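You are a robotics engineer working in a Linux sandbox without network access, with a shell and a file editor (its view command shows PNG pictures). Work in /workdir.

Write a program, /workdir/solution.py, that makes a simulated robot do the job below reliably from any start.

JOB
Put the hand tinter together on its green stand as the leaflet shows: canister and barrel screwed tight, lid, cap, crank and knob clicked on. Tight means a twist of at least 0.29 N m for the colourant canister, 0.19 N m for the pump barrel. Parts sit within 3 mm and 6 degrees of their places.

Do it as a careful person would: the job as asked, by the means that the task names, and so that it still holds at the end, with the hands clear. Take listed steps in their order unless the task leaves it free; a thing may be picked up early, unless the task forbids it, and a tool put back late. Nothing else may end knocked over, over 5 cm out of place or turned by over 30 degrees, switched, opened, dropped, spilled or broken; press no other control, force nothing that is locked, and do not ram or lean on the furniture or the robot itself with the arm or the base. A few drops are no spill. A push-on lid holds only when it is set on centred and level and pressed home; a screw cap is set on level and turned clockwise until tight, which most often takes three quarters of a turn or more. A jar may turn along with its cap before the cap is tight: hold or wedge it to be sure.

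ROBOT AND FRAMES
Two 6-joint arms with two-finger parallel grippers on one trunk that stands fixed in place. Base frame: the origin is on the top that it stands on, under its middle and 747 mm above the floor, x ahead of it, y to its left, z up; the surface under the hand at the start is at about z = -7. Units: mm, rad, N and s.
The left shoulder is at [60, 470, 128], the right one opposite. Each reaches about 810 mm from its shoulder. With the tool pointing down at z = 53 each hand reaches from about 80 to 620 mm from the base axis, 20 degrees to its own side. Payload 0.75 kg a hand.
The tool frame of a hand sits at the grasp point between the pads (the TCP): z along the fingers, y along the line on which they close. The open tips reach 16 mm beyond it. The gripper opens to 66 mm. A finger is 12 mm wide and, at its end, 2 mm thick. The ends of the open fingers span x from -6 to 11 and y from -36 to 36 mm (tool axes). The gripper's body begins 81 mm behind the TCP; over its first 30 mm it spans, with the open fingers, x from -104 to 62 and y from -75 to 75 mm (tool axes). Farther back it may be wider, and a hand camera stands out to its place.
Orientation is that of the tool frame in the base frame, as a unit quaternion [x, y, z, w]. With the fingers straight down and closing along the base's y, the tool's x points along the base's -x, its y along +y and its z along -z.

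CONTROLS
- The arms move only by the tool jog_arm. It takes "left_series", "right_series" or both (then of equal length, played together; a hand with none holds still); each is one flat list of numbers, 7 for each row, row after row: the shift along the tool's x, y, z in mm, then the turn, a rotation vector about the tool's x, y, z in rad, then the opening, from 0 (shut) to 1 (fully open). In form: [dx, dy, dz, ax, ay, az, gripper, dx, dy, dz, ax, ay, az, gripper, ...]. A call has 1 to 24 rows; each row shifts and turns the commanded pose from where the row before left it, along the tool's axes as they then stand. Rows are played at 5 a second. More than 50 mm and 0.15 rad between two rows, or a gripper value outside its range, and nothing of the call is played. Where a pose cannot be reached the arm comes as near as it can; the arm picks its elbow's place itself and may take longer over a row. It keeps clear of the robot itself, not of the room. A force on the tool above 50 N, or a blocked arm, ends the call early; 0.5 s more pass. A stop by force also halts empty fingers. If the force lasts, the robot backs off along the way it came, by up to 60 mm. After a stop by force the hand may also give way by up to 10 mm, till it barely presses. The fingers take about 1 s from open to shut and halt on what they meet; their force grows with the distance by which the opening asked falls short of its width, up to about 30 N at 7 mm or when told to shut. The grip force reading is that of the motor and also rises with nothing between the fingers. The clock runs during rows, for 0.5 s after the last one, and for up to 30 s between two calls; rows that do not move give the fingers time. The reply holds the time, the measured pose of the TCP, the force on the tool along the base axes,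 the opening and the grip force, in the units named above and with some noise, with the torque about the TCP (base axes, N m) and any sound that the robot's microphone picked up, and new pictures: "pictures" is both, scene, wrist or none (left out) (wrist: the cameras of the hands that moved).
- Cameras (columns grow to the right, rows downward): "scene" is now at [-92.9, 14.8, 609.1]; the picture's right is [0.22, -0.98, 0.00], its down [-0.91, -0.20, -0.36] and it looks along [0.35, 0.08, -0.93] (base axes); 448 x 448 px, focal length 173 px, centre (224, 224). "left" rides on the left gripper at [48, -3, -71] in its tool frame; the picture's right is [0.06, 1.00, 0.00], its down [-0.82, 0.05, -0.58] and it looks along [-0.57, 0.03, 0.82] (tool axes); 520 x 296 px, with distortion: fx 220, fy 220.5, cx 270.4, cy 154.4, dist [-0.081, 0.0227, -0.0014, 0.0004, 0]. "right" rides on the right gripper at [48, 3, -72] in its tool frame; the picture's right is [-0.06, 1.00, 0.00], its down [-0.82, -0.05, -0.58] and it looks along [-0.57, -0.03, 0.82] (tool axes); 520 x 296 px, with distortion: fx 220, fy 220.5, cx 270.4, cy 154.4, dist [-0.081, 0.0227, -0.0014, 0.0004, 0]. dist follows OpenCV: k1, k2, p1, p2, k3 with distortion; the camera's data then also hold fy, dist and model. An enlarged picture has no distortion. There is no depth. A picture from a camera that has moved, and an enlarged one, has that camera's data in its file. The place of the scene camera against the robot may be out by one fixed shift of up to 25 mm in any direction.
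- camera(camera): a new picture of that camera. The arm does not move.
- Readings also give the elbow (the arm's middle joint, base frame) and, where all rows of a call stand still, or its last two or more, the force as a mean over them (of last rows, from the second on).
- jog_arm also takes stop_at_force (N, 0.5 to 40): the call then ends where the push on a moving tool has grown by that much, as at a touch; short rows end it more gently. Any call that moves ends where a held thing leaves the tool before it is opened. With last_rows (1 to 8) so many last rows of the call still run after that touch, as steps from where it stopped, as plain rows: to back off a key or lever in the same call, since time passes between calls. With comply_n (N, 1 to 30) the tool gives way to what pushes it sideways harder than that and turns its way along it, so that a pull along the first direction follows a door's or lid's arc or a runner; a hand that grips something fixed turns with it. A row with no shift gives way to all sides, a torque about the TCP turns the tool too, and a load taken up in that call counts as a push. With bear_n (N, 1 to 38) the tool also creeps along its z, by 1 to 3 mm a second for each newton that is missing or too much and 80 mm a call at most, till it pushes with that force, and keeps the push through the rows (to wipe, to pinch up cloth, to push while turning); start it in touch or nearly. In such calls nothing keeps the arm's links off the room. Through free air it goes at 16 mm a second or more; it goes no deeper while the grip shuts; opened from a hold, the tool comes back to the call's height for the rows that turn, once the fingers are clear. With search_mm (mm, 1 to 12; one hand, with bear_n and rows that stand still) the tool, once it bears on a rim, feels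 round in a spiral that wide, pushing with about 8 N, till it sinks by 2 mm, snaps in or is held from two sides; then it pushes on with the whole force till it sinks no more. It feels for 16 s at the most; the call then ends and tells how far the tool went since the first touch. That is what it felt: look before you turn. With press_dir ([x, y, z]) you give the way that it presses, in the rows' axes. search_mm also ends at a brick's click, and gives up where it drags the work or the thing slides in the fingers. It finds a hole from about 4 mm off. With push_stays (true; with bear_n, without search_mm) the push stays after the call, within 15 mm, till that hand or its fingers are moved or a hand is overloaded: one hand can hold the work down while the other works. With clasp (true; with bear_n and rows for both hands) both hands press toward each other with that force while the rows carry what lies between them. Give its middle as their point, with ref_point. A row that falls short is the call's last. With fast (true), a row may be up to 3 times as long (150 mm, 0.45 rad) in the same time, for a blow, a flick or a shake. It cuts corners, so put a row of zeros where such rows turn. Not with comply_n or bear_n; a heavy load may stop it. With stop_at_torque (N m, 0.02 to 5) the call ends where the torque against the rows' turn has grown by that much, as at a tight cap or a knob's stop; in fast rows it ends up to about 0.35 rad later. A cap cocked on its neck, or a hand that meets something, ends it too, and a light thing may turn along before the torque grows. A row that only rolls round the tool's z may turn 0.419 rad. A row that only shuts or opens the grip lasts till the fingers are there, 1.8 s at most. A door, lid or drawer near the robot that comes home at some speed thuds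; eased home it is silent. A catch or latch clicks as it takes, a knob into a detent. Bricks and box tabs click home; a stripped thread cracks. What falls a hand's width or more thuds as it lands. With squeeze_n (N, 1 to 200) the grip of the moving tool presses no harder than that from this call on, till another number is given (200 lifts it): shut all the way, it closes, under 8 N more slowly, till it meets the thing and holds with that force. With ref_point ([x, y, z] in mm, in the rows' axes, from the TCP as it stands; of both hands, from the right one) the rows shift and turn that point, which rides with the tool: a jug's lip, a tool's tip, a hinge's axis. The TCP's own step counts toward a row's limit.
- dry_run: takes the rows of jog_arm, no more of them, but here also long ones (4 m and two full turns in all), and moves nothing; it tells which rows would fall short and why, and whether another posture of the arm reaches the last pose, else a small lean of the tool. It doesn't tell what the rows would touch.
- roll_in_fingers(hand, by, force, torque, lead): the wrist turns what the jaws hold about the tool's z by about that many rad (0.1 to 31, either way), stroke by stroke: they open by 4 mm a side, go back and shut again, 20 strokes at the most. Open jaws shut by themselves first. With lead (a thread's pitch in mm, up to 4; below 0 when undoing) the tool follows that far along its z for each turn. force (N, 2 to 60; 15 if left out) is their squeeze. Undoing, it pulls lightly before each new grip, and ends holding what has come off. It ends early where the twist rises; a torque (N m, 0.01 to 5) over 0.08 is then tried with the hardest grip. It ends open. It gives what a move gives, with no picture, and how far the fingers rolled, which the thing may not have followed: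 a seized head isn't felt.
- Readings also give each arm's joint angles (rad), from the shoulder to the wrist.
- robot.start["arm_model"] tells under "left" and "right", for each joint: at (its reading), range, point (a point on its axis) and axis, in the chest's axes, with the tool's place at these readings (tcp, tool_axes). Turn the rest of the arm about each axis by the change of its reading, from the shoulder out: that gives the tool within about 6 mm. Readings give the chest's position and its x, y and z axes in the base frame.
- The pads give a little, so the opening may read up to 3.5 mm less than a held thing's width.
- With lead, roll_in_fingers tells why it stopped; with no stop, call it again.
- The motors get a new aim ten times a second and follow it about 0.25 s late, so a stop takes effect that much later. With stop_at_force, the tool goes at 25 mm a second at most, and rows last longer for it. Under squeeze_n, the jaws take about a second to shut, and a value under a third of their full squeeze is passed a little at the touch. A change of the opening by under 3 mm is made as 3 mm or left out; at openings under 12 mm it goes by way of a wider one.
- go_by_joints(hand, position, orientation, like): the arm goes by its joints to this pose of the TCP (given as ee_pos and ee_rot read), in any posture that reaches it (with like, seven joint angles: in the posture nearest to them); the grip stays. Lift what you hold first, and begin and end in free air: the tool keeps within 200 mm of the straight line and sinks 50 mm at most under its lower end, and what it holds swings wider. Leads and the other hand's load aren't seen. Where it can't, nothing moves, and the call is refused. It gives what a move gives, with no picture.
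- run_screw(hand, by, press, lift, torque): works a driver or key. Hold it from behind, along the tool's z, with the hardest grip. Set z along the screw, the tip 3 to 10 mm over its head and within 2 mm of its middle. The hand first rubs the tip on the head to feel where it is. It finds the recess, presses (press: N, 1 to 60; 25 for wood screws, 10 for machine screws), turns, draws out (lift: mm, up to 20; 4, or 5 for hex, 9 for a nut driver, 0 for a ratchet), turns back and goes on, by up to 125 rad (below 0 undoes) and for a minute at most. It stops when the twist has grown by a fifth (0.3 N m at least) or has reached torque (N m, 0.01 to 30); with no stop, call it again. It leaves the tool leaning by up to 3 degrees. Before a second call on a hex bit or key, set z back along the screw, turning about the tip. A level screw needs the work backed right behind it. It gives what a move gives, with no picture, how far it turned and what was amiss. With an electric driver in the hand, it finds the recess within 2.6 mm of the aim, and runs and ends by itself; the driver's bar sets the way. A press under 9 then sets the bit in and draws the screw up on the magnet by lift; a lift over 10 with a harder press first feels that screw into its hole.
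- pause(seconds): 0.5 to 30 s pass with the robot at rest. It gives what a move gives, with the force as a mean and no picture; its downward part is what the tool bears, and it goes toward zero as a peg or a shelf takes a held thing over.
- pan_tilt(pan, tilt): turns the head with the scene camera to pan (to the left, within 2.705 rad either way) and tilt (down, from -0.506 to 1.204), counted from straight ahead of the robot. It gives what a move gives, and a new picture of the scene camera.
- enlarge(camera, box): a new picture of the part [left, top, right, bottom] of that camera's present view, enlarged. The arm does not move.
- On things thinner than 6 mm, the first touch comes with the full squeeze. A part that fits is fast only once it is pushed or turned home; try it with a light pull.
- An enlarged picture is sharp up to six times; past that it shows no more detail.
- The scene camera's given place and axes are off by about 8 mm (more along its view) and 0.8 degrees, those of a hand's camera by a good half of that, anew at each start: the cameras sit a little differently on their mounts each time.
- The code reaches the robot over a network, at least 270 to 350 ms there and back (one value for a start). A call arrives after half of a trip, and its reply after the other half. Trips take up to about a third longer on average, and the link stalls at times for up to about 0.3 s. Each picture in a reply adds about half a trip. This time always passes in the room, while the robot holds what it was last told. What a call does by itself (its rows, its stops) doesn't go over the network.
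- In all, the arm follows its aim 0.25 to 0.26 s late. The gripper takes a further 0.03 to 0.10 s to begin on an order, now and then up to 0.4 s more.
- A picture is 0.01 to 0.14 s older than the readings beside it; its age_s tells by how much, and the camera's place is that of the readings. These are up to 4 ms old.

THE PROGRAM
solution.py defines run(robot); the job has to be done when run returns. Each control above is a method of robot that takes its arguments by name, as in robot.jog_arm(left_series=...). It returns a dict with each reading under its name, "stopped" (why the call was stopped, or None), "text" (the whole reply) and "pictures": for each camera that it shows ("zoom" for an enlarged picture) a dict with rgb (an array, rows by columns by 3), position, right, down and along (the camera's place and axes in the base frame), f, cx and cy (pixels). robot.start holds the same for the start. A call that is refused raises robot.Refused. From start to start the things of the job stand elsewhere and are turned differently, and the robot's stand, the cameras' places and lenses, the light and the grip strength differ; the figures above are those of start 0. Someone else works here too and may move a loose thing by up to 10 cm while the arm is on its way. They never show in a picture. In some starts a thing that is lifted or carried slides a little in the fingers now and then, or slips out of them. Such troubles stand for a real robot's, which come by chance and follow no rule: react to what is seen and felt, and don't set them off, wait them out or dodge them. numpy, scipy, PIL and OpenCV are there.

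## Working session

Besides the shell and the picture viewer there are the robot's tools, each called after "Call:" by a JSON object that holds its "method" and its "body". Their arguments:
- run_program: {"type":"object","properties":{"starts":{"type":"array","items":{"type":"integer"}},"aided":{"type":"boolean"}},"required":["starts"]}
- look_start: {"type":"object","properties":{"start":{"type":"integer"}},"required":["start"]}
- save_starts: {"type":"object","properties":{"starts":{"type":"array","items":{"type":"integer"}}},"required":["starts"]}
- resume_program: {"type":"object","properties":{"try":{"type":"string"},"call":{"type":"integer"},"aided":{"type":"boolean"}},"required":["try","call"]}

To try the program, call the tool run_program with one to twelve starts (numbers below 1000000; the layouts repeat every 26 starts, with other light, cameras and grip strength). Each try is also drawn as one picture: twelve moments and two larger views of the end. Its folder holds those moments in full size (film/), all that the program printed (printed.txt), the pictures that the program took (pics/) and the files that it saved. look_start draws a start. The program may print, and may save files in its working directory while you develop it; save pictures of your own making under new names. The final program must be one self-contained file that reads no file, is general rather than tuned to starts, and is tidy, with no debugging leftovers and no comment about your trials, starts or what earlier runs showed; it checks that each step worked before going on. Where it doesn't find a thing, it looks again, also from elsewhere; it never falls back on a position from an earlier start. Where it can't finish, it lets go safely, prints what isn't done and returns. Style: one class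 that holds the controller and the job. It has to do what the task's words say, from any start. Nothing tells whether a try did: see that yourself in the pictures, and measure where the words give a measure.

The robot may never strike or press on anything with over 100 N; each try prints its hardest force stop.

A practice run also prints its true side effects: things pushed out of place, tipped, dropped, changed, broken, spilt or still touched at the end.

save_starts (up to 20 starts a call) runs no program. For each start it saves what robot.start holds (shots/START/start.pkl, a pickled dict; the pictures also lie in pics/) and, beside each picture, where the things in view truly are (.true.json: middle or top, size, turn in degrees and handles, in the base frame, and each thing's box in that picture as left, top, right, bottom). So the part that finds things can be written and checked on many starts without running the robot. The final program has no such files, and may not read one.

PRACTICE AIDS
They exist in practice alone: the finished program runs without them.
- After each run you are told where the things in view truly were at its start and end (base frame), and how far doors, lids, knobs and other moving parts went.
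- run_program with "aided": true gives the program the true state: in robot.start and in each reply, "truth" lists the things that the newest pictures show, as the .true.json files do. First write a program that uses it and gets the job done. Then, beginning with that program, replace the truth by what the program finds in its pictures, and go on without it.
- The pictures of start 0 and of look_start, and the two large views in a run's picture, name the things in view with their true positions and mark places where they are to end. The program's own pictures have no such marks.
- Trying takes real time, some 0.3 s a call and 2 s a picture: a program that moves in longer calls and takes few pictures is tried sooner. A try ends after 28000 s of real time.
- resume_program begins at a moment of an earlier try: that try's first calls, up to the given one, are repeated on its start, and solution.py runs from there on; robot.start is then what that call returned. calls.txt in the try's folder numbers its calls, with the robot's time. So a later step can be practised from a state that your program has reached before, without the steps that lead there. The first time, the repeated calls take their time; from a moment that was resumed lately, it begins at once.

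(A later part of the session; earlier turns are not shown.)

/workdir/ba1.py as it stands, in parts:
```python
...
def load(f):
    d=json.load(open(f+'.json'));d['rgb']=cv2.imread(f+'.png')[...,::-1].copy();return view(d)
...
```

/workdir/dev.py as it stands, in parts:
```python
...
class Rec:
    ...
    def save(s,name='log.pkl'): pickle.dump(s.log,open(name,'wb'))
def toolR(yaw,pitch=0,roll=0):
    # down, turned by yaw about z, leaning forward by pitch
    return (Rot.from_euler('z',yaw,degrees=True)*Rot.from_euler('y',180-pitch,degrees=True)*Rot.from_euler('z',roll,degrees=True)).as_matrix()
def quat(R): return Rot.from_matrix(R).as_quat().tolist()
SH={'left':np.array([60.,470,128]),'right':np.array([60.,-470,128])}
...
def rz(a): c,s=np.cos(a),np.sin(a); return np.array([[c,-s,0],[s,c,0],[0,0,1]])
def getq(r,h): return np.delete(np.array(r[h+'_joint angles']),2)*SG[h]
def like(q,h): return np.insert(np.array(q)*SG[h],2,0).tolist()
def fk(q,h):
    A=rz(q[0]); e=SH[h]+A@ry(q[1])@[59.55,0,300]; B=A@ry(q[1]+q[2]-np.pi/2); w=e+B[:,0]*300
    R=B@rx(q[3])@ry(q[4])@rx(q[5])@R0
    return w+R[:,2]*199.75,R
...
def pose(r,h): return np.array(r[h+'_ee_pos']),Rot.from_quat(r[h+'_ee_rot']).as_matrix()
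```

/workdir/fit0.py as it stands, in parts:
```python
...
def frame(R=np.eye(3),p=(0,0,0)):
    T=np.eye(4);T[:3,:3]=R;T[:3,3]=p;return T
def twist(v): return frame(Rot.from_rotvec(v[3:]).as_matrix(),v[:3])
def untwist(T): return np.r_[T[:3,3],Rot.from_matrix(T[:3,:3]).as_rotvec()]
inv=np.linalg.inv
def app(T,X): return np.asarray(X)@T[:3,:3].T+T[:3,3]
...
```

```bash
cd /workdir; python3 - <<'E'
from dev import *
import glob
np.set_printoptions(precision=1,suppress=True,linewidth=200)
out=pickle.load(open(sorted(glob.glob('runs/*/out.pkl'))[-1],'rb'))
t0=0
for h,tag,q,x in out:
    print(h[0],tag,'%.1f'%(x['time']-t0),(getq(x,h)-q)*1000,pose(x,h)[0]-fk(q,h)[0],np.array(x[h+'_wrist_force']));t0=x['time']
E
```

```text
l go 1.4 [ 6.2  3.6 -3.2 -2.   6.   0.5] [ 1.   1.3 -0.7] [ 0.6 -0.4  1.8]
l pause 1.8 [ 6.2  5.6 -1.2 -2.   4.   2.5] [ 1.1  1.1 -1.5] [1.4 0.4 1.7]
l step 1.1 [ 2.2  2.6  1.8 -2.  -0.   3.5] [ 0.2 -0.1 -1.5] [ 0.2 -1.5  3. ]
l step 1.0 [-1.8  2.6 -0.2 -3.   2.  -0.5] [-0.6 -0.6 -0.9] [ 0.1 -0.8  3.3]
l step 1.0 [-4.8  5.6  0.8 -5.  -1.  -4.5] [-1.7 -2.  -2. ] [-0.2 -0.2  0.8]
l step 1.0 [-8.8  3.6  0.8 -0.  -1.  -4.5] [-1.4 -1.6 -0.8] [-0.3 -0.6  1.3]
l step 1.0 [-7.8  2.6  2.8 -0.  -0.  -2.5] [-1.7 -1.5 -1.5] [ 0.3 -0.5  1.4]
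l step 1.0 [-0.8  5.6 -2.2 -7.  -2.  -4.5] [ 0.  -2.3 -1.2] [ 1.6 -1.4  0.5]
l step 1.0 [ 7.2 15.6  6.8  1.   2.   5.5] [ 1.4  1.8 -6.5] [ 0.7 -0.9 -0.1]
l step 1.0 [ 4.2 23.6 14.8  4.   1.   2.5] [  1.4   2.  -10.9] [ 0.7  0.3 -0.9]
l step 1.0 [ 2.2 24.6 14.8  5.   4.   0.5] [  0.4   1.9 -11.5] [ 0.7  0.7 -1.9]
l step 1.0 [ 5.2 21.6 16.8  1.  -0.   1.5] [  0.4   1.7 -11.8] [ 0.5  0.2 -2.9]
l step 1.1 [ 4.2 20.6 16.8  2.   4.   5.5] [  0.8   2.4 -11.3] [ 0.8  0.8 -1.9]
l step 1.0 [ 3.2 18.6 18.8  3.   4.   1.5] [  0.4   2.6 -11.5] [ 0.8  0.3 -1.4]
l step 1.0 [ 2.2 15.6 19.8  4.   1.   0.5] [  0.4   2.  -10.7] [ 0.8 -0.6 -1.8]
l step 1.0 [ 7.2 15.6 23.8  2.   1.   9.5] [  1.3   2.8 -12.2] [ 0.7  0.2 -1.6]
l step 1.0 [-3.8  2.6  3.8 -4.  -2.  -2.5] [-1.7 -1.6 -1.6] [-0.5 -0.7  1.5]
l step 1.0 [-4.8  1.6  3.8 -2.  -3.  -4.5] [-1.5 -1.3 -1.3] [ 0.6 -1.1  1.2]
l step 1.0 [-3.8  2.6  1.8 -8.  -2.  -1.5] [-1.7 -2.1 -1.2] [-1.  -0.9  1.9]
l pause 3.8 [-3.8  2.6  1.8 -4.  -2.  -1.5] [-1.3 -1.6 -1.4] [ 0.4 -0.6  1.8]
l dither 3.0 [-1.2 10.   7.9 -2.9 -0.2 -1.9] [-1.  -0.6 -5.3] [ 1.6 -3.   1.3]
l dither 3.1 [ 1.3 12.2 10.9 -1.8 -3.9  2.1] [ 0.2 -0.2 -6.6] [ 1.7 -2.4  2.1]
l dither 3.0 [ 1.3 10.5 11.3 -2.  -2.2  4.3] [ 0.   0.2 -7. ] [-1.1  0.3 -0.2]
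l dither 3.0 [-0.4 13.3 12.6  3.3 -0.9  0.3] [-0.1  0.5 -7.2] [ 0.6  0.9 -0.9]
l go 1.1 [ 3.5 20.3 16.1  3.7  3.5  5. ] [  0.8   1.3 -10.9] [ 0.1  0.4 -2.6]
l zero 1.0 [ 3.5 18.3 16.1  3.7  3.5  5. ] [  0.7   1.4 -10.7] [ 0.3  0.6 -2.6]
l go 1.2 [-5.4  6.  15.2 -3.3  4.6 -5.4] [-3.4  0.6 -6.7] [-3.2  2.1 -3. ]
l zero 1.0 [-5.4  6.  15.2 -3.3  4.6 -5.4] [-3.3  0.7 -6.7] [-2.3  1.8 -2.5]
l go 1.1 [ 1.6 18.   0.8  5.7  4.8  2. ] [ 2.4  0.2 -5.6] [ 2.5 -2.7  2. ]
l zero 1.0 [ 1.6 18.   0.8  5.7  4.8  2. ] [ 2.4  0.1 -5.6] [ 3.3 -3.   1.8]
l go 1.0 [-5.7  0.9  8.8  0.1 -5.1 -3.3] [-1.6 -0.9 -3.1] [-1.1 -0.3  1.1]
l zero 1.0 [-4.7  1.9  8.8  0.1 -0.1 -3.3] [-1.4  0.2 -3.6] [-0.7  0.1  0.9]
l go 1.8 [ 2.5  6.7 22.1  2.   3.1 -3.9] [ -0.8   4.2 -10.9] [-3.7  6.  -1.6]
l pause 1.7 [ 2.5  8.7 18.1  2.   3.1 -2.9] [ -0.3   3.4 -11. ] [-3.7  6.5 -2. ]
l step 1.1 [-1.5  6.7 14.1 -2.  -0.9  0.1] [-2.3  0.9 -8.2] [-0.7  1.3  0.8]
l step 1.0 [-5.5  7.7 12.1 -1.  -3.9 -3.9] [-3.  -1.  -7.1] [-1.2  1.3  0.4]
l step 1.0 [-5.5  8.7  8.1  0.   1.1 -1.9] [-3.1 -1.  -7.1] [-1.2  1.5  1.1]
l step 1.0 [-4.5  4.7  9.1 -2.  -7.9 -0.9] [-2.2 -1.6 -5.3] [ 0.2 -0.5  1.7]
l step 1.0 [-5.5  5.7  6.1  0.  -3.9 -0.9] [-2.4 -1.5 -5.5] [ 1.1 -2.4  2.7]
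l step 1.0 [-2.5  8.7 -0.9  0.  -2.9 -0.9] [-0.6 -1.8 -4.6] [ 1.  -0.6  1.7]
l step 1.1 [ 5.5 18.7  4.1  1.   4.1  7.1] [  1.8   2.2 -10.6] [-0.5 -0.4  0.9]
l step 1.0 [ 3.5 26.7 10.1  5.   5.1  6.1] [  1.4   3.3 -16.9] [-1.6  2.5 -1.8]
l step 1.0 [ 2.5 34.7 16.1  3.   7.1  4.1] [ -0.    3.2 -22.8] [-1.2  1.3 -2.2]
l step 1.0 [ 1.5 31.7 15.1  6.  -1.9  2.1] [  1.5   1.4 -21.5] [ 3.1 -4.2 -0.1]
l step 1.0 [ 4.5 34.7 16.1  5.   4.1  3.1] [  1.3   2.9 -24.2] [ 0.3  0.4 -2.4]
l step 1.0 [ 7.5 32.7 23.1 -1.   0.1  5.1] [  2.3   3.3 -24.3] [-0.3  0.  -1.9]
l step 1.0 [ 3.5 36.7 18.1  5.   5.1  3.1] [  1.4   2.1 -25.4] [ 0.2  0.5 -2. ]
l step 1.1 [-0.5 34.7 18.1  3.   6.1  4.1] [ -0.1   0.5 -24.7] [ 0.4 -0.7 -3. ]
l step 1.0 [-5.5 14.7  0.1 -3.   0.1 -8.9] [-2.4 -2.8 -7.3] [ 1.2 -1.5  2.8]
l step 1.0 [-2.5  8.7 -0.9 -4.   1.1 -2.9] [-1.3 -1.6 -4.2] [ 0.3 -0.4  1.2]
l step 1.0 [-3.5  7.7  0.1 -1.  -1.9 -4.9] [-1.5 -1.6 -4.3] [ 0.6 -1.3  1.7]
l pause 3.8 [-3.5  7.7  0.1  1.   0.1 -4.9] [-1.4 -1.4 -4.4] [-0.1 -0.2  0.8]
l dither 3.0 [-1.3 26.  -1.6  1.6  7.1 -1.9] [ -0.2  -0.1 -12.8] [ 1.  -1.9  0. ]
l dither 3.0 [-0.9 21.9  4.6  0.6  3.5  1.5] [ -0.3  -0.5 -13. ] [ 0.4 -0.3  0.5]
l dither 3.0 [ 4.9 24.5  9.5  3.2  7.1  6.1] [  2.5   2.8 -16.2] [-1.5  4.5 -2.2]
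l dither 3.0 [ 0.4 15.9 15.5 -0.6  6.3 -1. ] [ -0.8   2.5 -13.4] [-2.9  6.  -2.2]
l go 1.0 [ 4.8 17.2 -6.5 -7.9  9.4  8.6] [ 1.   0.2 -7.1] [ 1.5 -2.8  1.9]
l zero 1.1 [ 4.8 17.2 -5.5 -5.9  7.4  8.6] [ 1.   0.3 -7.6] [ 1.5 -2.6  1. ]
l go 1.0 [-3.2 33.1 -0.2  1.2  4.  -0. ] [ -0.6  -1.6 -17.7] [ 4.  -6.2  1.1]
l zero 1.0 [-3.2 33.1  1.8  1.2  3.  -0. ] [ -0.7  -1.6 -17.9] [ 3.8 -6.8  1. ]
l go 1.1 [-3.   9.3 16.3  3.   3.7 -7.9] [ -2.6   1.6 -10.5] [-4.   6.7 -2.3]
l zero 1.0 [-3.   9.3 16.3  3.   4.7 -7.9] [ -2.7   1.8 -10.4] [-4.   5.7 -2.3]
l go 1.1 [-2.8 24.   3.9  2.8 -4.6  7.6] [ -0.3  -2.2 -12.4] [ 2.1 -4.   1.2]
l zero 1.0 [-2.8 24.   8.9  2.8 -4.6  5.6] [ -0.7  -1.8 -14.2] [ 2.7 -5.3  1.9]
r go 4.1 [-5.4 17.1  3.4  0.  -0.1 -5.2] [ 1.6  0.  -5.7] [1.3 3.4 1.8]
r pause 1.8 [-5.4 17.1  3.4  0.  -1.1 -5.2] [ 1.6  0.  -5.7] [1.7 4.  0.3]
r step 1.0 [-7.4 11.1  4.4 -1.  -2.1 -7.2] [ 2.1 -0.5 -5. ] [1.4 2.4 0.1]
r step 1.0 [-4.4  7.1  2.4 -1.   0.9 -4.2] [ 1.5 -0.8 -2.9] [ 1.5 -0.1  0. ]
r step 1.0 [-4.4  3.1  1.4 -3.  -1.1 -5.2] [ 1.8 -0.9 -1.6] [1.4 0.  1.2]
r step 1.0 [-7.4  3.1  1.4 -2.  -2.1 -7.2] [ 2.1 -1.2 -1.3] [1.4 0.8 1.2]
r step 1.0 [-6.4  2.1  2.4 -3.  -1.1 -8.2] [ 2.6 -1.4 -1.1] [0.9 0.6 1.5]
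r step 1.1 [-3.4  0.1  1.4 -7.  -1.1 -6.2] [ 2.  -0.8 -0.8] [ 0.7 -0.1  1.4]
r step 1.0 [ 2.6 10.1 11.4  5.   4.9 -0.2] [-2.9 -2.2 -6.2] [-0.7 -0.6 -0.9]
r step 1.0 [ 4.6 18.1 19.4  4.   0.9  2.8] [ -3.6  -2.8 -11. ] [ 0.2  1.4 -1.9]
r step 1.0 [ 3.6 13.1 24.4  3.  -2.1  3.8] [ -3.7  -3.8 -11.3] [-0.5  0.1 -1.1]
r step 1.0 [ 6.6 16.1 23.4  1.   2.9  4.8] [ -3.9  -3.7 -11.4] [-1.  -0.7 -2.2]
r step 1.0 [ 5.6 19.1 20.4  5.   3.9  5.8] [ -4.   -2.7 -11.8] [ 0.  1. -2.]
r step 1.0 [ 6.6 16.1 23.4  1.  -0.1  7.8] [ -4.   -2.4 -12.1] [ 0.2  1.2 -2.2]
r step 1.0 [ 7.6 19.1 19.4 -1.   1.9  8.8] [ -3.2  -2.2 -11.5] [-0.6  1.  -2.8]
r step 1.0 [ 5.6 15.1 22.4  0.   1.9  8.8] [ -3.4  -2.5 -12.5] [-0.3  0.9 -2.1]
r step 1.0 [-2.4 -2.9  6.4 -3.  -2.1 -4.2] [ 0.8 -1.6 -0.9] [ 0.4 -0.4  1.5]
r step 1.0 [-3.4  1.1  0.4 -2.   1.9 -7.2] [ 1.1 -1.1 -0.7] [0.9 0.  1.8]
r step 1.0 [ 1.6 -0.9  4.4 -4.  -4.1 -2.2] [ 0.5 -0.3 -0.8] [ 1.2 -0.3  0.8]
r pause 3.8 [ 1.6 -0.9  4.4 -4.  -4.1 -2.2] [ 0.3 -0.3 -1. ] [1.  0.2 2.4]
r dither 3.0 [ 0.7  6.1 11.2 -3.   4.5  1.9] [-1.1 -2.5 -5.4] [-0.6 -1.5 -0.5]
r dither 3.0 [ 0.3  8.  10.8  0.5  0.2 -2.8] [-1.  -2.1 -5.4] [-1.5  1.4 -0.7]
r dither 3.0 [ 3.  13.4  7.1 -1.3  0.7  2.2] [-1.1  0.1 -5.8] [1.2 2.9 0.6]
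r dither 3.0 [ 2.5  4.7 14.8 -2.1  4.9  0.8] [-2.1 -3.3 -5.9] [-1.4 -0.7 -0.4]
r go 1.2 [-4.2 19.8 18.4 -1.5 -1.5  8.8] [  0.6  -2.  -11.2] [ 0.  -1.3 -2.2]
r zero 1.0 [-4.2 19.8 16.4 -1.5  0.5  8.8] [  0.6  -2.  -10.8] [ 0.  -0.4 -2.8]
r go 1.1 [ 4.1  1.4  4.6  3.2  0.4 -9.2] [-1.8  0.3 -1.3] [1.3 0.4 1.8]
r zero 1.0 [ 4.1  1.4  4.6  3.2 -1.6 -9.2] [-1.7  0.4 -1.7] [-0.1  1.1  2.2]
r go 1.0 [-5.3 12.7 -0.3  2.3  1.5  2.3] [ 1.2 -0.  -3.8] [1.7 2.2 2.2]
r zero 1.0 [-3.3 12.7  1.7 -0.7  1.5  2.3] [ 1.1 -0.1 -3.9] [1.4 2.6 2. ]
r go 1.1 [-5.6 21.8 17.2 -5.7  3.5 -6.6] [  0.8  -3.4 -11.9] [ 0.5 -0.1 -2.2]
r zero 1.0 [-5.6 15.8 17.2 -1.7  1.5 -3.6] [  0.2  -3.1 -10.3] [ 1.2  0.2 -1.3]
```

```bash
cd /workdir
cat > proto.py <<'E'
from dev import *
from fit0 import frame,twist,untwist,inv,app
np.set_printoptions(precision=1,suppress=True,linewidth=200)
CAM={'left':twist(np.r_[47.55,-2.15,-71.95,np.radians([-28.08,-26.47,83.62])]),'right':twist(np.r_[46.7,2.2,-71.4,np.radians([-26.85,-28.52,90.19])])}
def FK(q,h): p,R=fk(q,h); return frame(R,p)
def lag(q,s):
    r=306*np.sin(q[1]+.196)+300*np.sin(q[1]+q[2]);c=np.sin(q[1]+q[2]);t=np.sin(q[1]+q[2]+q[4])
    return (np.array([0,.039*r+4*t,10*c+4*t,0,1+4*t,0])-s*np.array([4.5,.027*r,9*c,3,2.5,4.5]))/1000
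class P:
    def __init__(s,robot):
        s.r=Rec(robot);s.off={'left':np.radians([-.49,0,-.11,1.73,1.46,-1.72]),'right':np.zeros(6)}
        s.W={'left':twist(np.r_[3.5,-.36,.1,np.radians([.54,.21,0])]),'right':np.eye(4)}
        s.cmd={h:s.q(h)-lag(s.q(h),0) for h in SH};s.dirn={h:np.zeros(6) for h in SH};s.cor={h:np.zeros((3,6)) for h in SH};s.g={h:1. for h in SH}
    def q(s,h):
        q=getq(s.r.last,h);p,R=pose(s.r.last,h)
        J=s.jac(q,h);T=FK(q,h);e=np.r_[p-T[:3,3],Rot.from_matrix(R@T[:3,:3].T).as_rotvec()];w=np.r_[[10]*3,[1700]*3]
        return q+np.linalg.lstsq(np.r_[J*w[:,None],np.eye(6)*2000],np.r_[e*w,np.zeros(6)],rcond=None)[0]
    def jac(s,q,h):
        T=FK(q,h);return np.array([np.r_[U[:3,3]-T[:3,3],Rot.from_matrix(U[:3,:3]@T[:3,:3].T).as_rotvec()]/1e-5 for U in[FK(q+e*1e-5,h) for e in np.eye(6)]]).T
    def tool(s,h): return s.W[h]@FK(s.q(h)+s.off[h],h)
    def ik(s,h,T):
        T=inv(s.W[h])@T;q=ik(T[:3,3],T[:3,:3],h)
        if q is None: raise RuntimeError('no ik %s'%T[:3,3])
        return q-s.off[h]
    def aim(s,h,q,d): return q-lag(q,d)-s.cor[h][d.astype(int),np.arange(6)]
    def learn(s,h,m):
        q=s.q(h);d=s.dirn[h];i=np.flatnonzero(m);s.cor[h][d.astype(int)[i],i]=(q-s.cmd[h]-lag(q,d))[i]
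    def go(s,h,T):
        q=s.ik(h,T);d=np.sign(q-s.q(h));m=abs(q-s.q(h))>.01;c=s.aim(h,q,d);U=FK(c,h)
        s.r.go_by_joints(hand=h,position=U[:3,3].tolist(),orientation=quat(U[:3,:3]),like=like(c,h));s.cmd[h]=c;s.dirn[h]=d;s.cor[h]*=.5
    def send(s,h,cs,**k):
        rows=[];A=FK(s.cmd[h],h)
        for c in cs:
            B=FK(c,h);e=untwist(inv(A)@B);n=int(max(np.linalg.norm(e[:3])/48,np.linalg.norm(e[3:])/.14))+1;D=inv(A)@B
            prev=np.eye(4)
            for i in range(1,n+1):
                nx=twist(e*i/n);rows.append([*untwist(inv(prev)@nx),s.g[h]]);prev=nx
            A=B
        s.cmd[h]=cs[-1]
        for i in range(0,len(rows),24):
            x=s.r.jog_arm(**{h+'_series':[float(a) for r in rows[i:i+24] for a in r]},**k)
            if x['stopped']: print('STOPPED',x['stopped']);s.cmd[h]=s.q(h)-lag(s.q(h),s.dirn[h]);break
        return x
    def line(s,h,T,step=15,learn=True,**k):
        A=s.tool(h);e=np.r_[T[:3,3]-A[:3,3],Rot.from_matrix(A[:3,:3].T@T[:3,:3]).as_rotvec()];n=int(max(np.linalg.norm(e[:3])/step,np.linalg.norm(e[3:])/.12))+1
        q0=s.q(h);last=q0.copy();c=s.cmd[h].copy();d=s.dirn[h].copy();cs=[];moved=np.zeros(6,bool)
        for i in range(1,n+1):
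            q=s.ik(h,frame(A[:3,:3]@Rot.from_rotvec(e[3:]*i/n).as_matrix(),A[:3,3]+e[:3]*i/n));m=abs(q-last)>np.array([.5,.6,.6,1.2,1.2,4])/1000
            d=np.where(m,np.sign(q-last),d);last=np.where(m,q,last);c=np.where(m,s.aim(h,q,d),c);cs.append(c);moved|=m
        s.dirn[h]=d;x=s.send(h,cs,**k)
        if learn and not x['stopped']:
            s.learn(h,moved);stuck=moved&(abs(s.q(h)-q0)<.0003);i=np.flatnonzero(stuck);s.cor[h][d.astype(int)[i],i]-=d[i]*.001
        return x
    def err(s,h,T): U=s.tool(h);return np.r_[U[:3,3]-T[:3,3],np.degrees(Rot.from_matrix(U[:3,:3]@T[:3,:3].T).as_rotvec())]
    def settle(s,h,T,tol=.5,v=False):
        for i in range(8):
            s.line(h,T);e=s.err(h,T)
            if v: print('   ',e)
            if np.linalg.norm(e[:3]*[1,1,.5])<tol and np.linalg.norm(e[3:])<.5: break
        return i+1,e
    def grip(s,h,w,**k):
        s.g[h]=w/66;return s.r.jog_arm(**{h+'_series':[0,0,0,0,0,0,w/66]},**k)
    def show(s,h,tag=''):
        x=s.r.last;print(tag,'t%.0f'%x['time'],s.tool(h)[:3,3],'F',x[h+'_wrist_force'],'T',x[h+'_wrist_torque'],'w',x[h+'_width'],x[h+'_gripper_force'],[l for l in x['text'].split('\n') if not l.startswith(('left_','right_','time','chest','head','left joints','right joints'))],flush=True)
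def D(p,yaw=0,pitch=0,roll=0): return frame(toolR(yaw,pitch,roll),p)
def up(T,d): return frame(p=(0,0,d))@T
STAND=frame(rz(np.radians(-93.66)),(244.8,219.65,-7))
E
cat > solution.py <<'E'
import sys; sys.path.insert(0,'/workdir')
from proto import *
def run(robot):
    s=P(robot);h='left';t0=time.time()
    try:
        for p,y in(((330,30,220),-60),((330,400,120),-20),(app(STAND,(5,-5,150)),-4)):
            T=D(p,y);s.go(h,up(T,60));print(s.err(h,up(T,60)));print(s.settle(h,T,v=True))
            for k in(10,20,30): s.line(h,up(T,-k),step=5);print('down',s.err(h,up(T,-k)))
            s.line(h,up(T,30));print('up',s.err(h,up(T,30)))
            if p[2]>200: s.line(h,up(T,60))
            if p[1]==400: s.line(h,up(T,100))
        s.grip(h,10);T=D(app(STAND,(5,-5,70+16+4)),-4);s.settle(h,T)
        for k in range(9):
            x=s.r.jog_arm(left_series=[0,0,6,0,0,0,s.g[h]]+[0,0,0,0,0,0,s.g[h]]*2);U=FK(s.cmd[h],h)@frame(p=(0,0,6));s.cmd[h]=ik(U[:3,3],U[:3,:3],h)
            F=np.r_[x['left_mean force'],np.array(x['left_wrist_torque'])*1000]
            print(k,s.err(h,T),(s.q(h)-s.cmd[h])*1000,F,s.jac(s.q(h),h).T@F/1000)
        s.line(h,up(T,20),learn=False);s.settle(h,T)
        for b in(5,15,28):
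            x=s.r.jog_arm(left_series=[0,0,0,0,0,0,s.g[h]]*15,bear_n=b);s.show(h,'bear');print(s.err(h,T))
            x=s.r.pause(seconds=1);s.show(h)
            s.line(h,up(T,20),learn=False);print('back',s.err(h,up(T,20)));s.go(h,up(T,30));s.settle(h,T)
        x=s.line(h,up(T,-30),step=3,stop_at_force=4);s.show(h,'stop');print(s.err(h,T))
        s.line(h,up(T,20),learn=False);print('back',s.err(h,up(T,20)))
        print('real',time.time()-t0)
    finally: s.r.save()
E
```

```text
(no output)
```

Call:
{"method": "run_program", "body": {"starts": [0], "aided": true}}

```text
start 0: the program crashed; ended at 0 s after 0 calls; force stops 0; side effects: none; picture: runs/008_start0/film.png
truly, at the start (base frame, mm): canister seal middle [108.0, 219.0, -3.0], turned 175.0 degrees; stirring paddle middle [330.0, 59.0, 53.0], turned -94.0 degrees; pump valve middle [259.0, 96.0, 5.0], turned 145.0 degrees; pump plunger middle [326.0, -6.0, 50.0], turned -94.0 degrees; dose collar middle [431.0, 124.0, 0.0], turned -102.0 degrees; colourant canister middle [74.0, 133.0, 21.0], turned 30.0 degrees; canister lid middle [403.0, 389.0, 1.0], turned -79.0 degrees; stirring crank middle [167.0, 374.0, 1.0], turned -126.0 degrees; pump barrel middle [218.0, -85.0, 10.0], turned -91.0 degrees; barrel cap middle [145.0, 1.0, 1.0], turned 88.0 degrees; plunger knob middle [315.0, 148.0, 6.0], turned 84.0 degrees; leaflet middle [544.0, -561.0, 125.0], turned -94.0 degrees; teal t-shirt middle [323.0, -337.0, 24.0], its own corners (two of the hem, then the upper outer ends) [[244.0, -337.0, -6.0], [316.0, -333.0, -6.0], [366.0, -439.0, -6.0], [273.0, -257.0, -6.0]], the middle of its top edge [405.0, -365.0, -3.0], 20% lying open; leaflet middle [600.0, 272.0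, 125.0], turned -95.0 degrees
truly, at the end (base frame, mm): canister seal middle [108.0, 219.0, -3.0], turned 175.0 degrees; stirring paddle middle [330.0, 59.0, 53.0], turned -94.0 degrees; pump valve middle [259.0, 96.0, 5.0], turned 145.0 degrees; pump plunger middle [326.0, -6.0, 50.0], turned -94.0 degrees; dose collar middle [431.0, 124.0, 0.0], turned -102.0 degrees; colourant canister middle [74.0, 133.0, 21.0], turned 30.0 degrees; canister lid middle [403.0, 389.0, 1.0], turned -79.0 degrees; stirring crank middle [167.0, 374.0, 1.0], turned -126.0 degrees; pump barrel middle [218.0, -85.0, 10.0], turned -91.0 degrees; barrel cap middle [145.0, 1.0, 1.0], turned 88.0 degrees; plunger knob middle [315.0, 148.0, 6.0], turned 84.0 degrees; leaflet middle [544.0, -561.0, 125.0], turned -94.0 degrees; teal t-shirt middle [323.0, -337.0, 24.0], its own corners (two of the hem, then the upper outer ends) [[244.0, -337.0, -6.0], [316.0, -333.0, -6.0], [366.0, -439.0, -6.0], [273.0, -257.0, -6.0]], the middle of its top edge [405.0, -365.0, -3.0], 20% lying open; leaflet middle [600.0, 272.0, 125.0], turned -95.0 degrees
Traceback (most recent call last):
  File "solution.py", line 7, in run
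    T=D(p,y);s.go(h,up(T,60));print(s.err(h,up(T,60)));print(s.settle(h,T,v=True))
             ~~~~^^^^^^^^^^^^
  File "/workdir/proto.py", line 29, in go
    q=s.ik(h,T);d=np.sign(q-s.q(h));m=abs(q-s.q(h))>.01;c=s.aim(h,q,d);U=FK(c,h)
  File "/workdir/proto.py", line 23, in ik
    if q is None: raise RuntimeError('no ik %s'%T[:3,3])
                  ^^^^^^^^^^^^^^^^^^^^^^^^^^^^^^^^^^^^^^
RuntimeError: no ik [325.5  33.  280.8]
```

```bash
cd /workdir; cat $(ls -d runs/* | tail -1)/printed.txt
```

```text
Traceback (most recent call last):
  File "solution.py", line 7, in run
    T=D(p,y);s.go(h,up(T,60));print(s.err(h,up(T,60)));print(s.settle(h,T,v=True))
             ~~~~^^^^^^^^^^^^
  File "/workdir/proto.py", line 29, in go
    q=s.ik(h,T);d=np.sign(q-s.q(h));m=abs(q-s.q(h))>.01;c=s.aim(h,q,d);U=FK(c,h)
  File "/workdir/proto.py", line 23, in ik
    if q is None: raise RuntimeError('no ik %s'%T[:3,3])
                  ^^^^^^^^^^^^^^^^^^^^^^^^^^^^^^^^^^^^^^
RuntimeError: no ik [325.5  33.  280.8]
```

```bash
cd /workdir; sed -i 's/((330,30,220),-60)/((200,20,170),-60)/; s/if p\[2\]>200/if p[2]>160/' solution.py
```

```text
(no output)
```

Call:
{"method": "run_program", "body": {"starts": [0], "aided": true}}

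```text
start 0: the program crashed; ended at 70 s after 53 calls; force stops 2, the hardest at 61 N; side effects: none; picture: runs/009_start0/film.png
truly, at the start (base frame, mm): canister seal middle [108.0, 219.0, -3.0], turned 175.0 degrees; stirring paddle middle [330.0, 59.0, 53.0], turned -94.0 degrees; pump valve middle [259.0, 96.0, 5.0], turned 145.0 degrees; pump plunger middle [326.0, -6.0, 50.0], turned -94.0 degrees; dose collar middle [431.0, 124.0, 0.0], turned -102.0 degrees; colourant canister middle [74.0, 133.0, 21.0], turned 30.0 degrees; canister lid middle [403.0, 389.0, 1.0], turned -79.0 degrees; stirring crank middle [167.0, 374.0, 1.0], turned -126.0 degrees; pump barrel middle [218.0, -85.0, 10.0], turned -91.0 degrees; barrel cap middle [145.0, 1.0, 1.0], turned 88.0 degrees; plunger knob middle [315.0, 148.0, 6.0], turned 84.0 degrees; leaflet middle [544.0, -561.0, 125.0], turned -94.0 degrees; teal t-shirt middle [323.0, -337.0, 24.0], its own corners (two of the hem, then the upper outer ends) [[244.0, -337.0, -6.0], [316.0, -333.0, -6.0], [366.0, -439.0, -6.0], [273.0, -257.0, -6.0]], the middle of its top edge [405.0, -365.0, -3.0], 20% lying open; leaflet middle [600.0, 272.0, 125.0], turned -95.0 degrees
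truly, at the end (base frame, mm): canister seal middle [108.0, 219.0, -3.0], turned 175.0 degrees; stirring paddle middle [330.0, 59.0, 53.0], turned -94.0 degrees; pump valve middle [259.0, 96.0, 5.0], turned 145.0 degrees; pump plunger middle [326.0, -6.0, 50.0], turned -94.0 degrees; dose collar middle [431.0, 124.0, 0.0], turned -102.0 degrees; colourant canister middle [74.0, 133.0, 21.0], turned 30.0 degrees; canister lid middle [403.0, 389.0, 1.0], turned -79.0 degrees; stirring crank middle [167.0, 374.0, 1.0], turned -126.0 degrees; pump barrel middle [218.0, -85.0, 10.0], turned -91.0 degrees; barrel cap middle [145.0, 1.0, 1.0], turned 88.0 degrees; plunger knob middle [315.0, 148.0, 6.0], turned 84.0 degrees; leaflet middle [544.0, -561.0, 125.0], turned -94.0 degrees; teal t-shirt middle [323.0, -337.0, 24.0], its own corners (two of the hem, then the upper outer ends) [[244.0, -337.0, -6.0], [316.0, -333.0, -6.0], [366.0, -439.0, -6.0], [273.0, -257.0, -6.0]], the middle of its top edge [405.0, -365.0, -3.0], 20% lying open; leaflet middle [600.0, 272.0, 125.0], turned -95.0 degrees
2  0.1  0.2]
down [-0.1  0.8 -2.4  0.  -0.3  0.2]
up [-0.4  2.  -0.6  0.1 -0.   0.2]
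[ 0.3  0.2  1.9 -0.1 -0.2 -0.1]
    [ 0.4 -0.1  0.8  0.1 -0.  -0.3]
    [ 0.5 -0.4 -1.1 -0.  -0.1 -0.1]
    [ 0.3  0.3 -0.4 -0.   0.1  0.3]
(3, array([ 0.3,  0.3, -0.4, -0. ,  0.1,  0.3]))
down [-0.4  0.   0.   0.  -0.   0.4]
down [-1.   0.5 -0.4 -0.1  0.1  0.1]
down [ 0.5  0.5 -0.2 -0.1  0.  -0. ]
up [-0.4 -0.4  0.5  0.  -0.3 -0.2]
[ 1.4 -0.3  1.6 -0.2 -0.1 -0. ]
    [ 0.8 -0.3  0.  -0.1 -0.2  0.4]
    [-0.1  0.2 -1.3  0.3  0.1  0.1]
    [-0.6  0.1  0.4 -0.1  0.2 -0.1]
    [ 0.5  0.5 -0.5  0.2 -0.1 -0.3]
    [ 0.3  0.7 -0.4  0.3 -0.  -0.2]
    [-0.8 -0.4 -0.3 -0.   0.3 -0.1]
    [-0.9 -0.3  0.4 -0.1  0.2 -0.1]
    [-0.2 -0.5  0.4 -0.2  0.  -0.3]
(8, array([-0.2, -0.5,  0.4, -0.2,  0. , -0.3]))
down [ 0.9  0.1  0.3  0.1 -0.2 -0. ]
down [ 0.3  0.7  0.2  0.2 -0.1  0.3]
down [ 0.6 -0.7  1.7  0.  -0.1  0.2]
up [-0.7 -0.2  1.3 -0.4 -0.1 -0.2]
0 [ 2.8 -3.3 -0.5 -1.2 -0.7 -0. ] [-4.1  5.   7.9  0.3  0.1 -4.5] [ -0.2  -0.5   0.2  60.   30.  -10. ] [-0.2  0.  -0.1 -0.1  0.   0. ]
1 [ 3.8 -5.2 -1.6 -1.5 -0.9  0. ] [-3.8 -2.7 -1.8 -0.3 10.3 -5.4] [ -2.    1.5  10.3 240.  190.  -10. ] [-0.3 -2.9 -1.7 -0.2  0.6 -0. ]
2 [ 3.6 -5.4 -1.5 -1.9 -1.1  0. ] [ -3.3 -18.7  -5.9  -1.2  23.7  -5.4] [ -4.4   5.2  22.5 430.  330.   10. ] [-0.2 -6.3 -3.2 -0.2  1.6 -0. ]
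3 [ 3.6 -5.7 -1.5 -2.1 -1.2  0. ] [ -2.9 -32.6 -12.7  -1.6  40.9  -5.5] [ -7.5   9.8  37.4 750.  560.  -50. ] [ -0.3 -10.4  -5.   -0.2   2.8   0. ]
4 [ 3.6 -5.1 -1.2 -2.1 -1.3 -0.1] [ -2.6 -48.7 -18.1   1.6  60.4  -5.8] [-10.4  13.   47.9  30.   70.    0. ] [ -0.4 -14.5  -7.3  -0.4   2.6  -0. ]
5 [ 3.8 -5.9 -1.6 -2.4 -1.2 -0.3] [  0.5 -60.6 -25.5  -4.3  77.2   3.3] [ -3.3   5.3  11.8 280.  170.  -60. ] [ 0.  -3.2 -0.7  0.1  1.4  0.1]
6 [ 3.7 -6.1 -1.7 -2.6 -1.2 -0.3] [  1.2 -76.2 -29.9  -5.6  92.9   4.6] [ -6.6   9.9  27.8 640.  450.  -20. ] [ 0.  -7.6 -2.7 -0.1  2.7 -0. ]
7 [ 3.6 -6.4 -1.7 -2.9 -1.3 -0.2] [  1.8 -92.1 -34.3  -6.4 108.9   3.6] [-10.1  15.   43.5 980.  670.  -70. ] [ -0.  -11.9  -4.5  -0.1   4.    0. ]
Traceback (most recent call last):
  File "solution.py", line 15, in run
    F=np.r_[x['left_mean force'],np.array(x['left_wrist_torque'])*1000]
            ~^^^^^^^^^^^^^^^^^^^
KeyError: 'left_mean force'
```

```bash
cd /workdir; cat $(ls -d runs/* | tail -1)/printed.txt
```

```text
[-2.4 -0.6 -1.6  0.2  0.3 -0.1]
    [ 0.  -0.7  0.2  0.1  0.1 -0.2]
    [ 0.6  0.5 -1.8  0.2 -0.2 -0.1]
    [ 0.1  0.8  0.4 -0.1 -0.1 -0.1]
    [ 0.1  0.7  2.6 -0.1 -0.1  0.1]
    [-0.9 -0.1 -1.5 -0.   0.3  0.1]
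    [ 1.4 -1.1  1.8 -0.2 -0.3  0.2]
    [ 1.2 -0.9  0.2 -0.2 -0.3  0.2]
    [-0.6 -0.7 -0.1 -0.1  0.2  0.2]
(8, array([-0.6, -0.7, -0.1, -0.1,  0.2,  0.2]))
down [-0.7  0.1 -1.1  0.4  0.4  0.2]
down [-0.1 -0.   0.1  0.2  0.1  0.2]
down [-0.1  0.8 -2.4  0.  -0.3  0.2]
up [-0.4  2.  -0.6  0.1 -0.   0.2]
[ 0.3  0.2  1.9 -0.1 -0.2 -0.1]
    [ 0.4 -0.1  0.8  0.1 -0.  -0.3]
    [ 0.5 -0.4 -1.1 -0.  -0.1 -0.1]
    [ 0.3  0.3 -0.4 -0.   0.1  0.3]
(3, array([ 0.3,  0.3, -0.4, -0. ,  0.1,  0.3]))
down [-0.4  0.   0.   0.  -0.   0.4]
down [-1.   0.5 -0.4 -0.1  0.1  0.1]
down [ 0.5  0.5 -0.2 -0.1  0.  -0. ]
up [-0.4 -0.4  0.5  0.  -0.3 -0.2]
[ 1.4 -0.3  1.6 -0.2 -0.1 -0. ]
    [ 0.8 -0.3  0.  -0.1 -0.2  0.4]
    [-0.1  0.2 -1.3  0.3  0.1  0.1]
    [-0.6  0.1  0.4 -0.1  0.2 -0.1]
    [ 0.5  0.5 -0.5  0.2 -0.1 -0.3]
    [ 0.3  0.7 -0.4  0.3 -0.  -0.2]
    [-0.8 -0.4 -0.3 -0.   0.3 -0.1]
    [-0.9 -0.3  0.4 -0.1  0.2 -0.1]
    [-0.2 -0.5  0.4 -0.2  0.  -0.3]
(8, array([-0.2, -0.5,  0.4, -0.2,  0. , -0.3]))
down [ 0.9  0.1  0.3  0.1 -0.2 -0. ]
down [ 0.3  0.7  0.2  0.2 -0.1  0.3]
down [ 0.6 -0.7  1.7  0.  -0.1  0.2]
up [-0.7 -0.2  1.3 -0.4 -0.1 -0.2]
0 [ 2.8 -3.3 -0.5 -1.2 -0.7 -0. ] [-4.1  5.   7.9  0.3  0.1 -4.5] [ -0.2  -0.5   0.2  60.   30.  -10. ] [-0.2  0.  -0.1 -0.1  0.   0. ]
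1 [ 3.8 -5.2 -1.6 -1.5 -0.9  0. ] [-3.8 -2.7 -1.8 -0.3 10.3 -5.4] [ -2.    1.5  10.3 240.  190.  -10. ] [-0.3 -2.9 -1.7 -0.2  0.6 -0. ]
2 [ 3.6 -5.4 -1.5 -1.9 -1.1  0. ] [ -3.3 -18.7  -5.9  -1.2  23.7  -5.4] [ -4.4   5.2  22.5 430.  330.   10. ] [-0.2 -6.3 -3.2 -0.2  1.6 -0. ]
3 [ 3.6 -5.7 -1.5 -2.1 -1.2  0. ] [ -2.9 -32.6 -12.7  -1.6  40.9  -5.5] [ -7.5   9.8  37.4 750.  560.  -50. ] [ -0.3 -10.4  -5.   -0.2   2.8   0. ]
4 [ 3.6 -5.1 -1.2 -2.1 -1.3 -0.1] [ -2.6 -48.7 -18.1   1.6  60.4  -5.8] [-10.4  13.   47.9  30.   70.    0. ] [ -0.4 -14.5  -7.3  -0.4   2.6  -0. ]
5 [ 3.8 -5.9 -1.6 -2.4 -1.2 -0.3] [  0.5 -60.6 -25.5  -4.3  77.2   3.3] [ -3.3   5.3  11.8 280.  170.  -60. ] [ 0.  -3.2 -0.7  0.1  1.4  0.1]
6 [ 3.7 -6.1 -1.7 -2.6 -1.2 -0.3] [  1.2 -76.2 -29.9  -5.6  92.9   4.6] [ -6.6   9.9  27.8 640.  450.  -20. ] [ 0.  -7.6 -2.7 -0.1  2.7 -0. ]
7 [ 3.6 -6.4 -1.7 -2.9 -1.3 -0.2] [  1.8 -92.1 -34.3  -6.4 108.9   3.6] [-10.1  15.   43.5 980.  670.  -70. ] [ -0.  -11.9  -4.5  -0.1   4.    0. ]
Traceback (most recent call last):
  File "solution.py", line 15, in run
    F=np.r_[x['left_mean force'],np.array(x['left_wrist_torque'])*1000]
            ~^^^^^^^^^^^^^^^^^^^
KeyError: 'left_mean force'
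```

```bash
cd /workdir; cat > solution.py <<'E'
import sys; sys.path.insert(0,'/workdir')
from proto import *
def run(robot):
    s=P(robot);h='left';t0=time.time();out=[]
    try:
        T=D(app(STAND,(5,-5,170)),-4);s.go(h,up(T,60));s.line(h,T);q0=s.q(h);c0=s.cmd[h].copy()
        seq=np.r_[np.arange(0,-16,-1.5),np.arange(-15,40,1.5),np.arange(40,-10,-1.5)]/1000
        for a in seq:
            c=c0+a*np.array([-.5,1,-1,.5,.5,.5])*[1,1,-1,1,1,1]
            s.send(h,[c]);out.append((c-c0,s.q(h)-q0,s.r.last['left_ee_pos']))
        for k in range(4):
            s.r.pause(seconds=1);out.append((c-c0,s.q(h)-q0,s.r.last['left_ee_pos']))
    finally: s.r.save();pickle.dump(out,open('out.pkl','wb'))
E
```

```text
(no output)
```

Call:
{"method": "run_program", "body": {"starts": [0], "aided": true}}

```text
start 0: the program ran to its end; ended at 94 s after 88 calls; force stops 0; side effects: none; picture: runs/010_start0/film.png
truly, at the start (base frame, mm): canister seal middle [108.0, 219.0, -3.0], turned 175.0 degrees; stirring paddle middle [330.0, 59.0, 53.0], turned -94.0 degrees; pump valve middle [259.0, 96.0, 5.0], turned 145.0 degrees; pump plunger middle [326.0, -6.0, 50.0], turned -94.0 degrees; dose collar middle [431.0, 124.0, 0.0], turned -102.0 degrees; colourant canister middle [74.0, 133.0, 21.0], turned 30.0 degrees; canister lid middle [403.0, 389.0, 1.0], turned -79.0 degrees; stirring crank middle [167.0, 374.0, 1.0], turned -126.0 degrees; pump barrel middle [218.0, -85.0, 10.0], turned -91.0 degrees; barrel cap middle [145.0, 1.0, 1.0], turned 88.0 degrees; plunger knob middle [315.0, 148.0, 6.0], turned 84.0 degrees; leaflet middle [544.0, -561.0, 125.0], turned -94.0 degrees; teal t-shirt middle [323.0, -337.0, 24.0], its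 own corners (two of the hem, then the upper outer ends) [[244.0, -337.0, -6.0], [316.0, -333.0, -6.0], [366.0, -439.0, -6.0], [273.0, -257.0, -6.0]], the middle of its top edge [405.0, -365.0, -3.0], 20% lying open; leaflet middle [600.0, 272.0, 125.0], turned -95.0 degrees
truly, at the end (base frame, mm): canister seal middle [108.0, 219.0, -3.0], turned 175.0 degrees; stirring paddle middle [330.0, 59.0, 53.0], turned -94.0 degrees; pump valve middle [259.0, 96.0, 5.0], turned 145.0 degrees; pump plunger middle [326.0, -6.0, 50.0], turned -94.0 degrees; dose collar middle [431.0, 124.0, 0.0], turned -102.0 degrees; colourant canister middle [74.0, 133.0, 21.0], turned 30.0 degrees; canister lid middle [403.0, 389.0, 1.0], turned -79.0 degrees; stirring crank middle [167.0, 374.0, 1.0], turned -126.0 degrees; pump barrel middle [218.0, -85.0, 10.0], turned -91.0 degrees; barrel cap middle [145.0, 1.0, 1.0], turned 88.0 degrees; plunger knob middle [315.0, 148.0, 6.0], turned 84.0 degrees; leaflet middle [544.0, -561.0, 125.0], turned -94.0 degrees; teal t-shirt middle [323.0, -337.0, 24.0], its own corners (two of the hem, then the upper outer ends) [[244.0, -337.0, -6.0], [316.0, -333.0, -6.0], [366.0, -439.0, -6.0], [273.0, -257.0, -6.0]], the middle of its top edge [405.0, -365.0, -3.0], 20% lying open; leaflet middle [600.0, 272.0, 125.0], turned -95.0 degrees
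```

```bash
cd /workdir; python3 - <<'E'
import pickle,glob,numpy as np,cv2
out=pickle.load(open(sorted(glob.glob('runs/*/out.pkl'))[-1],'rb'))
C=np.array([o[0] for o in out])*1000;Q=np.array([o[1] for o in out])*1000
im=np.full((660,990,3),255,np.uint8)
for j in range(6):
    ox,oy=(j%3)*330+165,(j//3)*330+165;k=4.5 if j in(1,2) else 9
    cx,cy=(C[:,j].max()+C[:,j].min())/2,(Q[:,j].max()+Q[:,j].min())/2
    for g in range(-30,31,5):
        if abs(g*k)<160: cv2.line(im,(ox-160,int(oy+g*k)),(ox+160,int(oy+g*k)),(225,)*3);cv2.line(im,(int(ox+g*k),oy-160),(int(ox+g*k),oy+160),(225,)*3)
    P=np.c_[ox+(C[:,j]-cx)*k,oy-(Q[:,j]-cy)*k].astype(np.int32);cv2.polylines(im,[P],False,(0,0,200))
    for p in P: cv2.circle(im,tuple(map(int,p)),2,(0,0,0),-1)
cv2.imwrite('/tmp/a.png',im)
E
```

```text
(no output)
```

View /tmp/a.png

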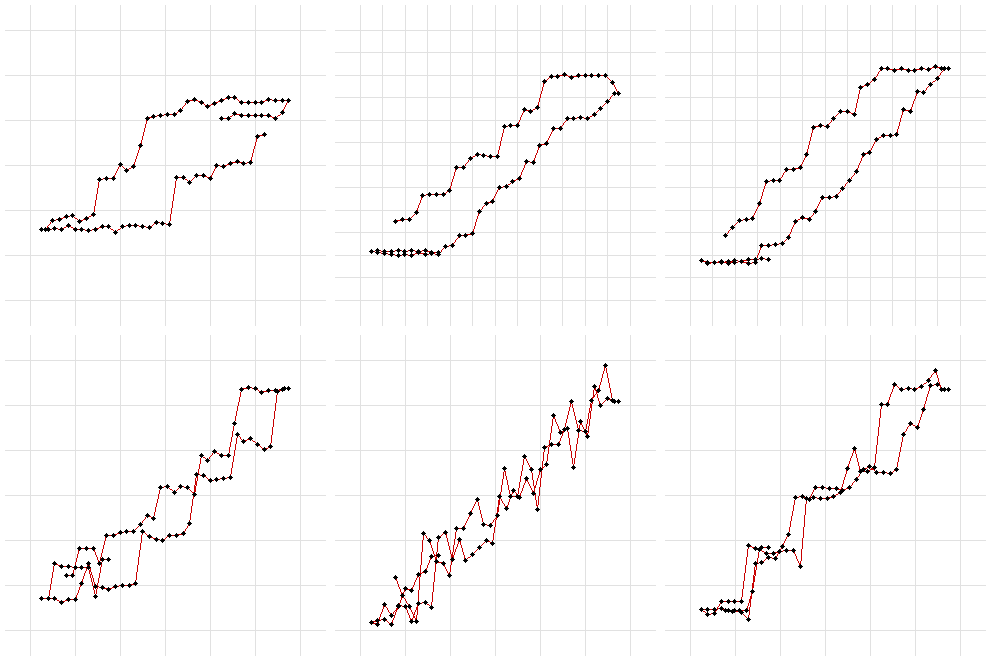

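```bash
cd /workdir
python3 - <<'E'
from proto import *
L=pickle.load(open('runs/009_start0/log.pkl','rb'))
class R: start=L[0][2];Refused=Exception
s=P(R)
for n,k,r in L[-20:-6]:
    s.r.last=r;print(n,np.round(k['left_series'][:7],3),len(k['left_series'])//7,app(inv(STAND),s.tool('left')[:3,3]),r['left_wrist_force'],r['left_width'])
E
cat >> proto.py <<'E'
def aimcam(h,target,dist,yaw,pitch,roll=0,dirn=(-.2,0,.98)):
    R=toolR(yaw,pitch,roll);return frame(R,np.array(target)-R@(CAM[h][:3,3]+dist*np.array(dirn)))
def zoom(s,h,Pt,half):
    x=app(inv(s.tool(h)@CAM[h]),Pt);u,v=270.4+220*x[0]/x[2],154.4+220*x[1]/x[2];w=220*half/x[2]
    return s.r.enlarge(camera=h,box=[int(max(0,u-w*1.76)),int(max(0,v-w)),int(min(520,u+w*1.76)),int(min(296,v+w))])
E
cat > solution.py <<'E'
import sys; sys.path.insert(0,'/workdir')
from proto import *
def run(robot):
    s=P(robot);h='left';t0=time.time();out=[]
    try:
        c=np.array([230,130,230.])
        s.go('right',aimcam('right',c+[0,0,50],330,75,80,0))
        for roll in(0,90,180,270):
            try: s.go(h,D(c,-15,0,roll-90))
            except Exception as e: print(e);continue
            s.r.pause(seconds=.5);print(s.tool(h)[:3]);zoom(s,'right',c+[0,0,80],125);zoom(s,'right',c+[0,0,25],50)
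            if roll==90: s.grip(h,0);zoom(s,'right',c+[0,0,25],50);s.grip(h,66)
    finally: s.r.save()
E
```

```text
jog_arm [ 0.3  0.1  3.4  0.   0.  -0.   1. ] 3 [  4.3  -4.7 130.2] [-0.1, 0.3, 1.9] 66.0
jog_arm [-0.1  0.   3.4  0.  -0.  -0.   1. ] 3 [  5.7  -4.4 121.7] [1.5, -0.6, 2.9] 66.0
jog_arm [ -3.3  -5.5 -27.7   0.   -0.    0.    1. ] 4 [  5.3  -5.7 181.3] [-0.5, 0.6, -2.7] 66.0
jog_arm [0.  0.  0.  0.  0.  0.  0.2] 1 [  4.9  -5.3 183.5] [-1.5, 1.6, -1.7] 9.9
jog_arm [ 3.   4.8 23.3 -0.   0.  -0.   0.2] 7 [ 4.7 -5.4 89.1] [0.6, -0.8, 1.9] 9.9
jog_arm [ -4.9  -9.8 -10.8   0.   -0.    0.    0.2] 1 [ 7.3 -3.3 90.3] [0.0, 0.1, -1.9] 9.9
jog_arm [ 8.2 10.   6.  -0.   0.   0.   0.2] 1 [ 2.6 -6.3 88.2] [2.9, -2.8, 0.1] 9.9
jog_arm [-4.4 -7.1 -6.1  0.  -0.  -0.   0.2] 1 [ 4.5 -5.5 90.9] [-0.8, 1.1, -1.9] 9.9
jog_arm [ 1.6  2.3  4.2 -0.   0.  -0.   0.2] 1 [ 7.5 -3.9 91.1] [2.2, -1.8, 1.1] 9.9
jog_arm [ 0.4  5.6  1.1 -0.   0.  -0.   0.2] 1 [ 4.4 -6.2 89.4] [1.6, -2.1, -1.1] 9.9
jog_arm [-5.5 -6.1 -4.7  0.  -0.   0.   0.2] 1 [ 4.9 -4.6 89.5] [-1.1, 0.4, -1.7] 9.9
jog_arm [0.  0.  6.  0.  0.  0.  0.2] 3 [ 8.2 -2.  89.5] [-1.2, -0.8, 1.5] 9.9
jog_arm [0.  0.  6.  0.  0.  0.  0.2] 3 [10.  -0.9 88.4] [-2.7, 1.2, 12.6] 10.4
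jog_arm [0.  0.  6.  0.  0.  0.  0.2] 3 [10.2 -1.  88.5] [-4.2, 5.2, 22.2] 10.9
```

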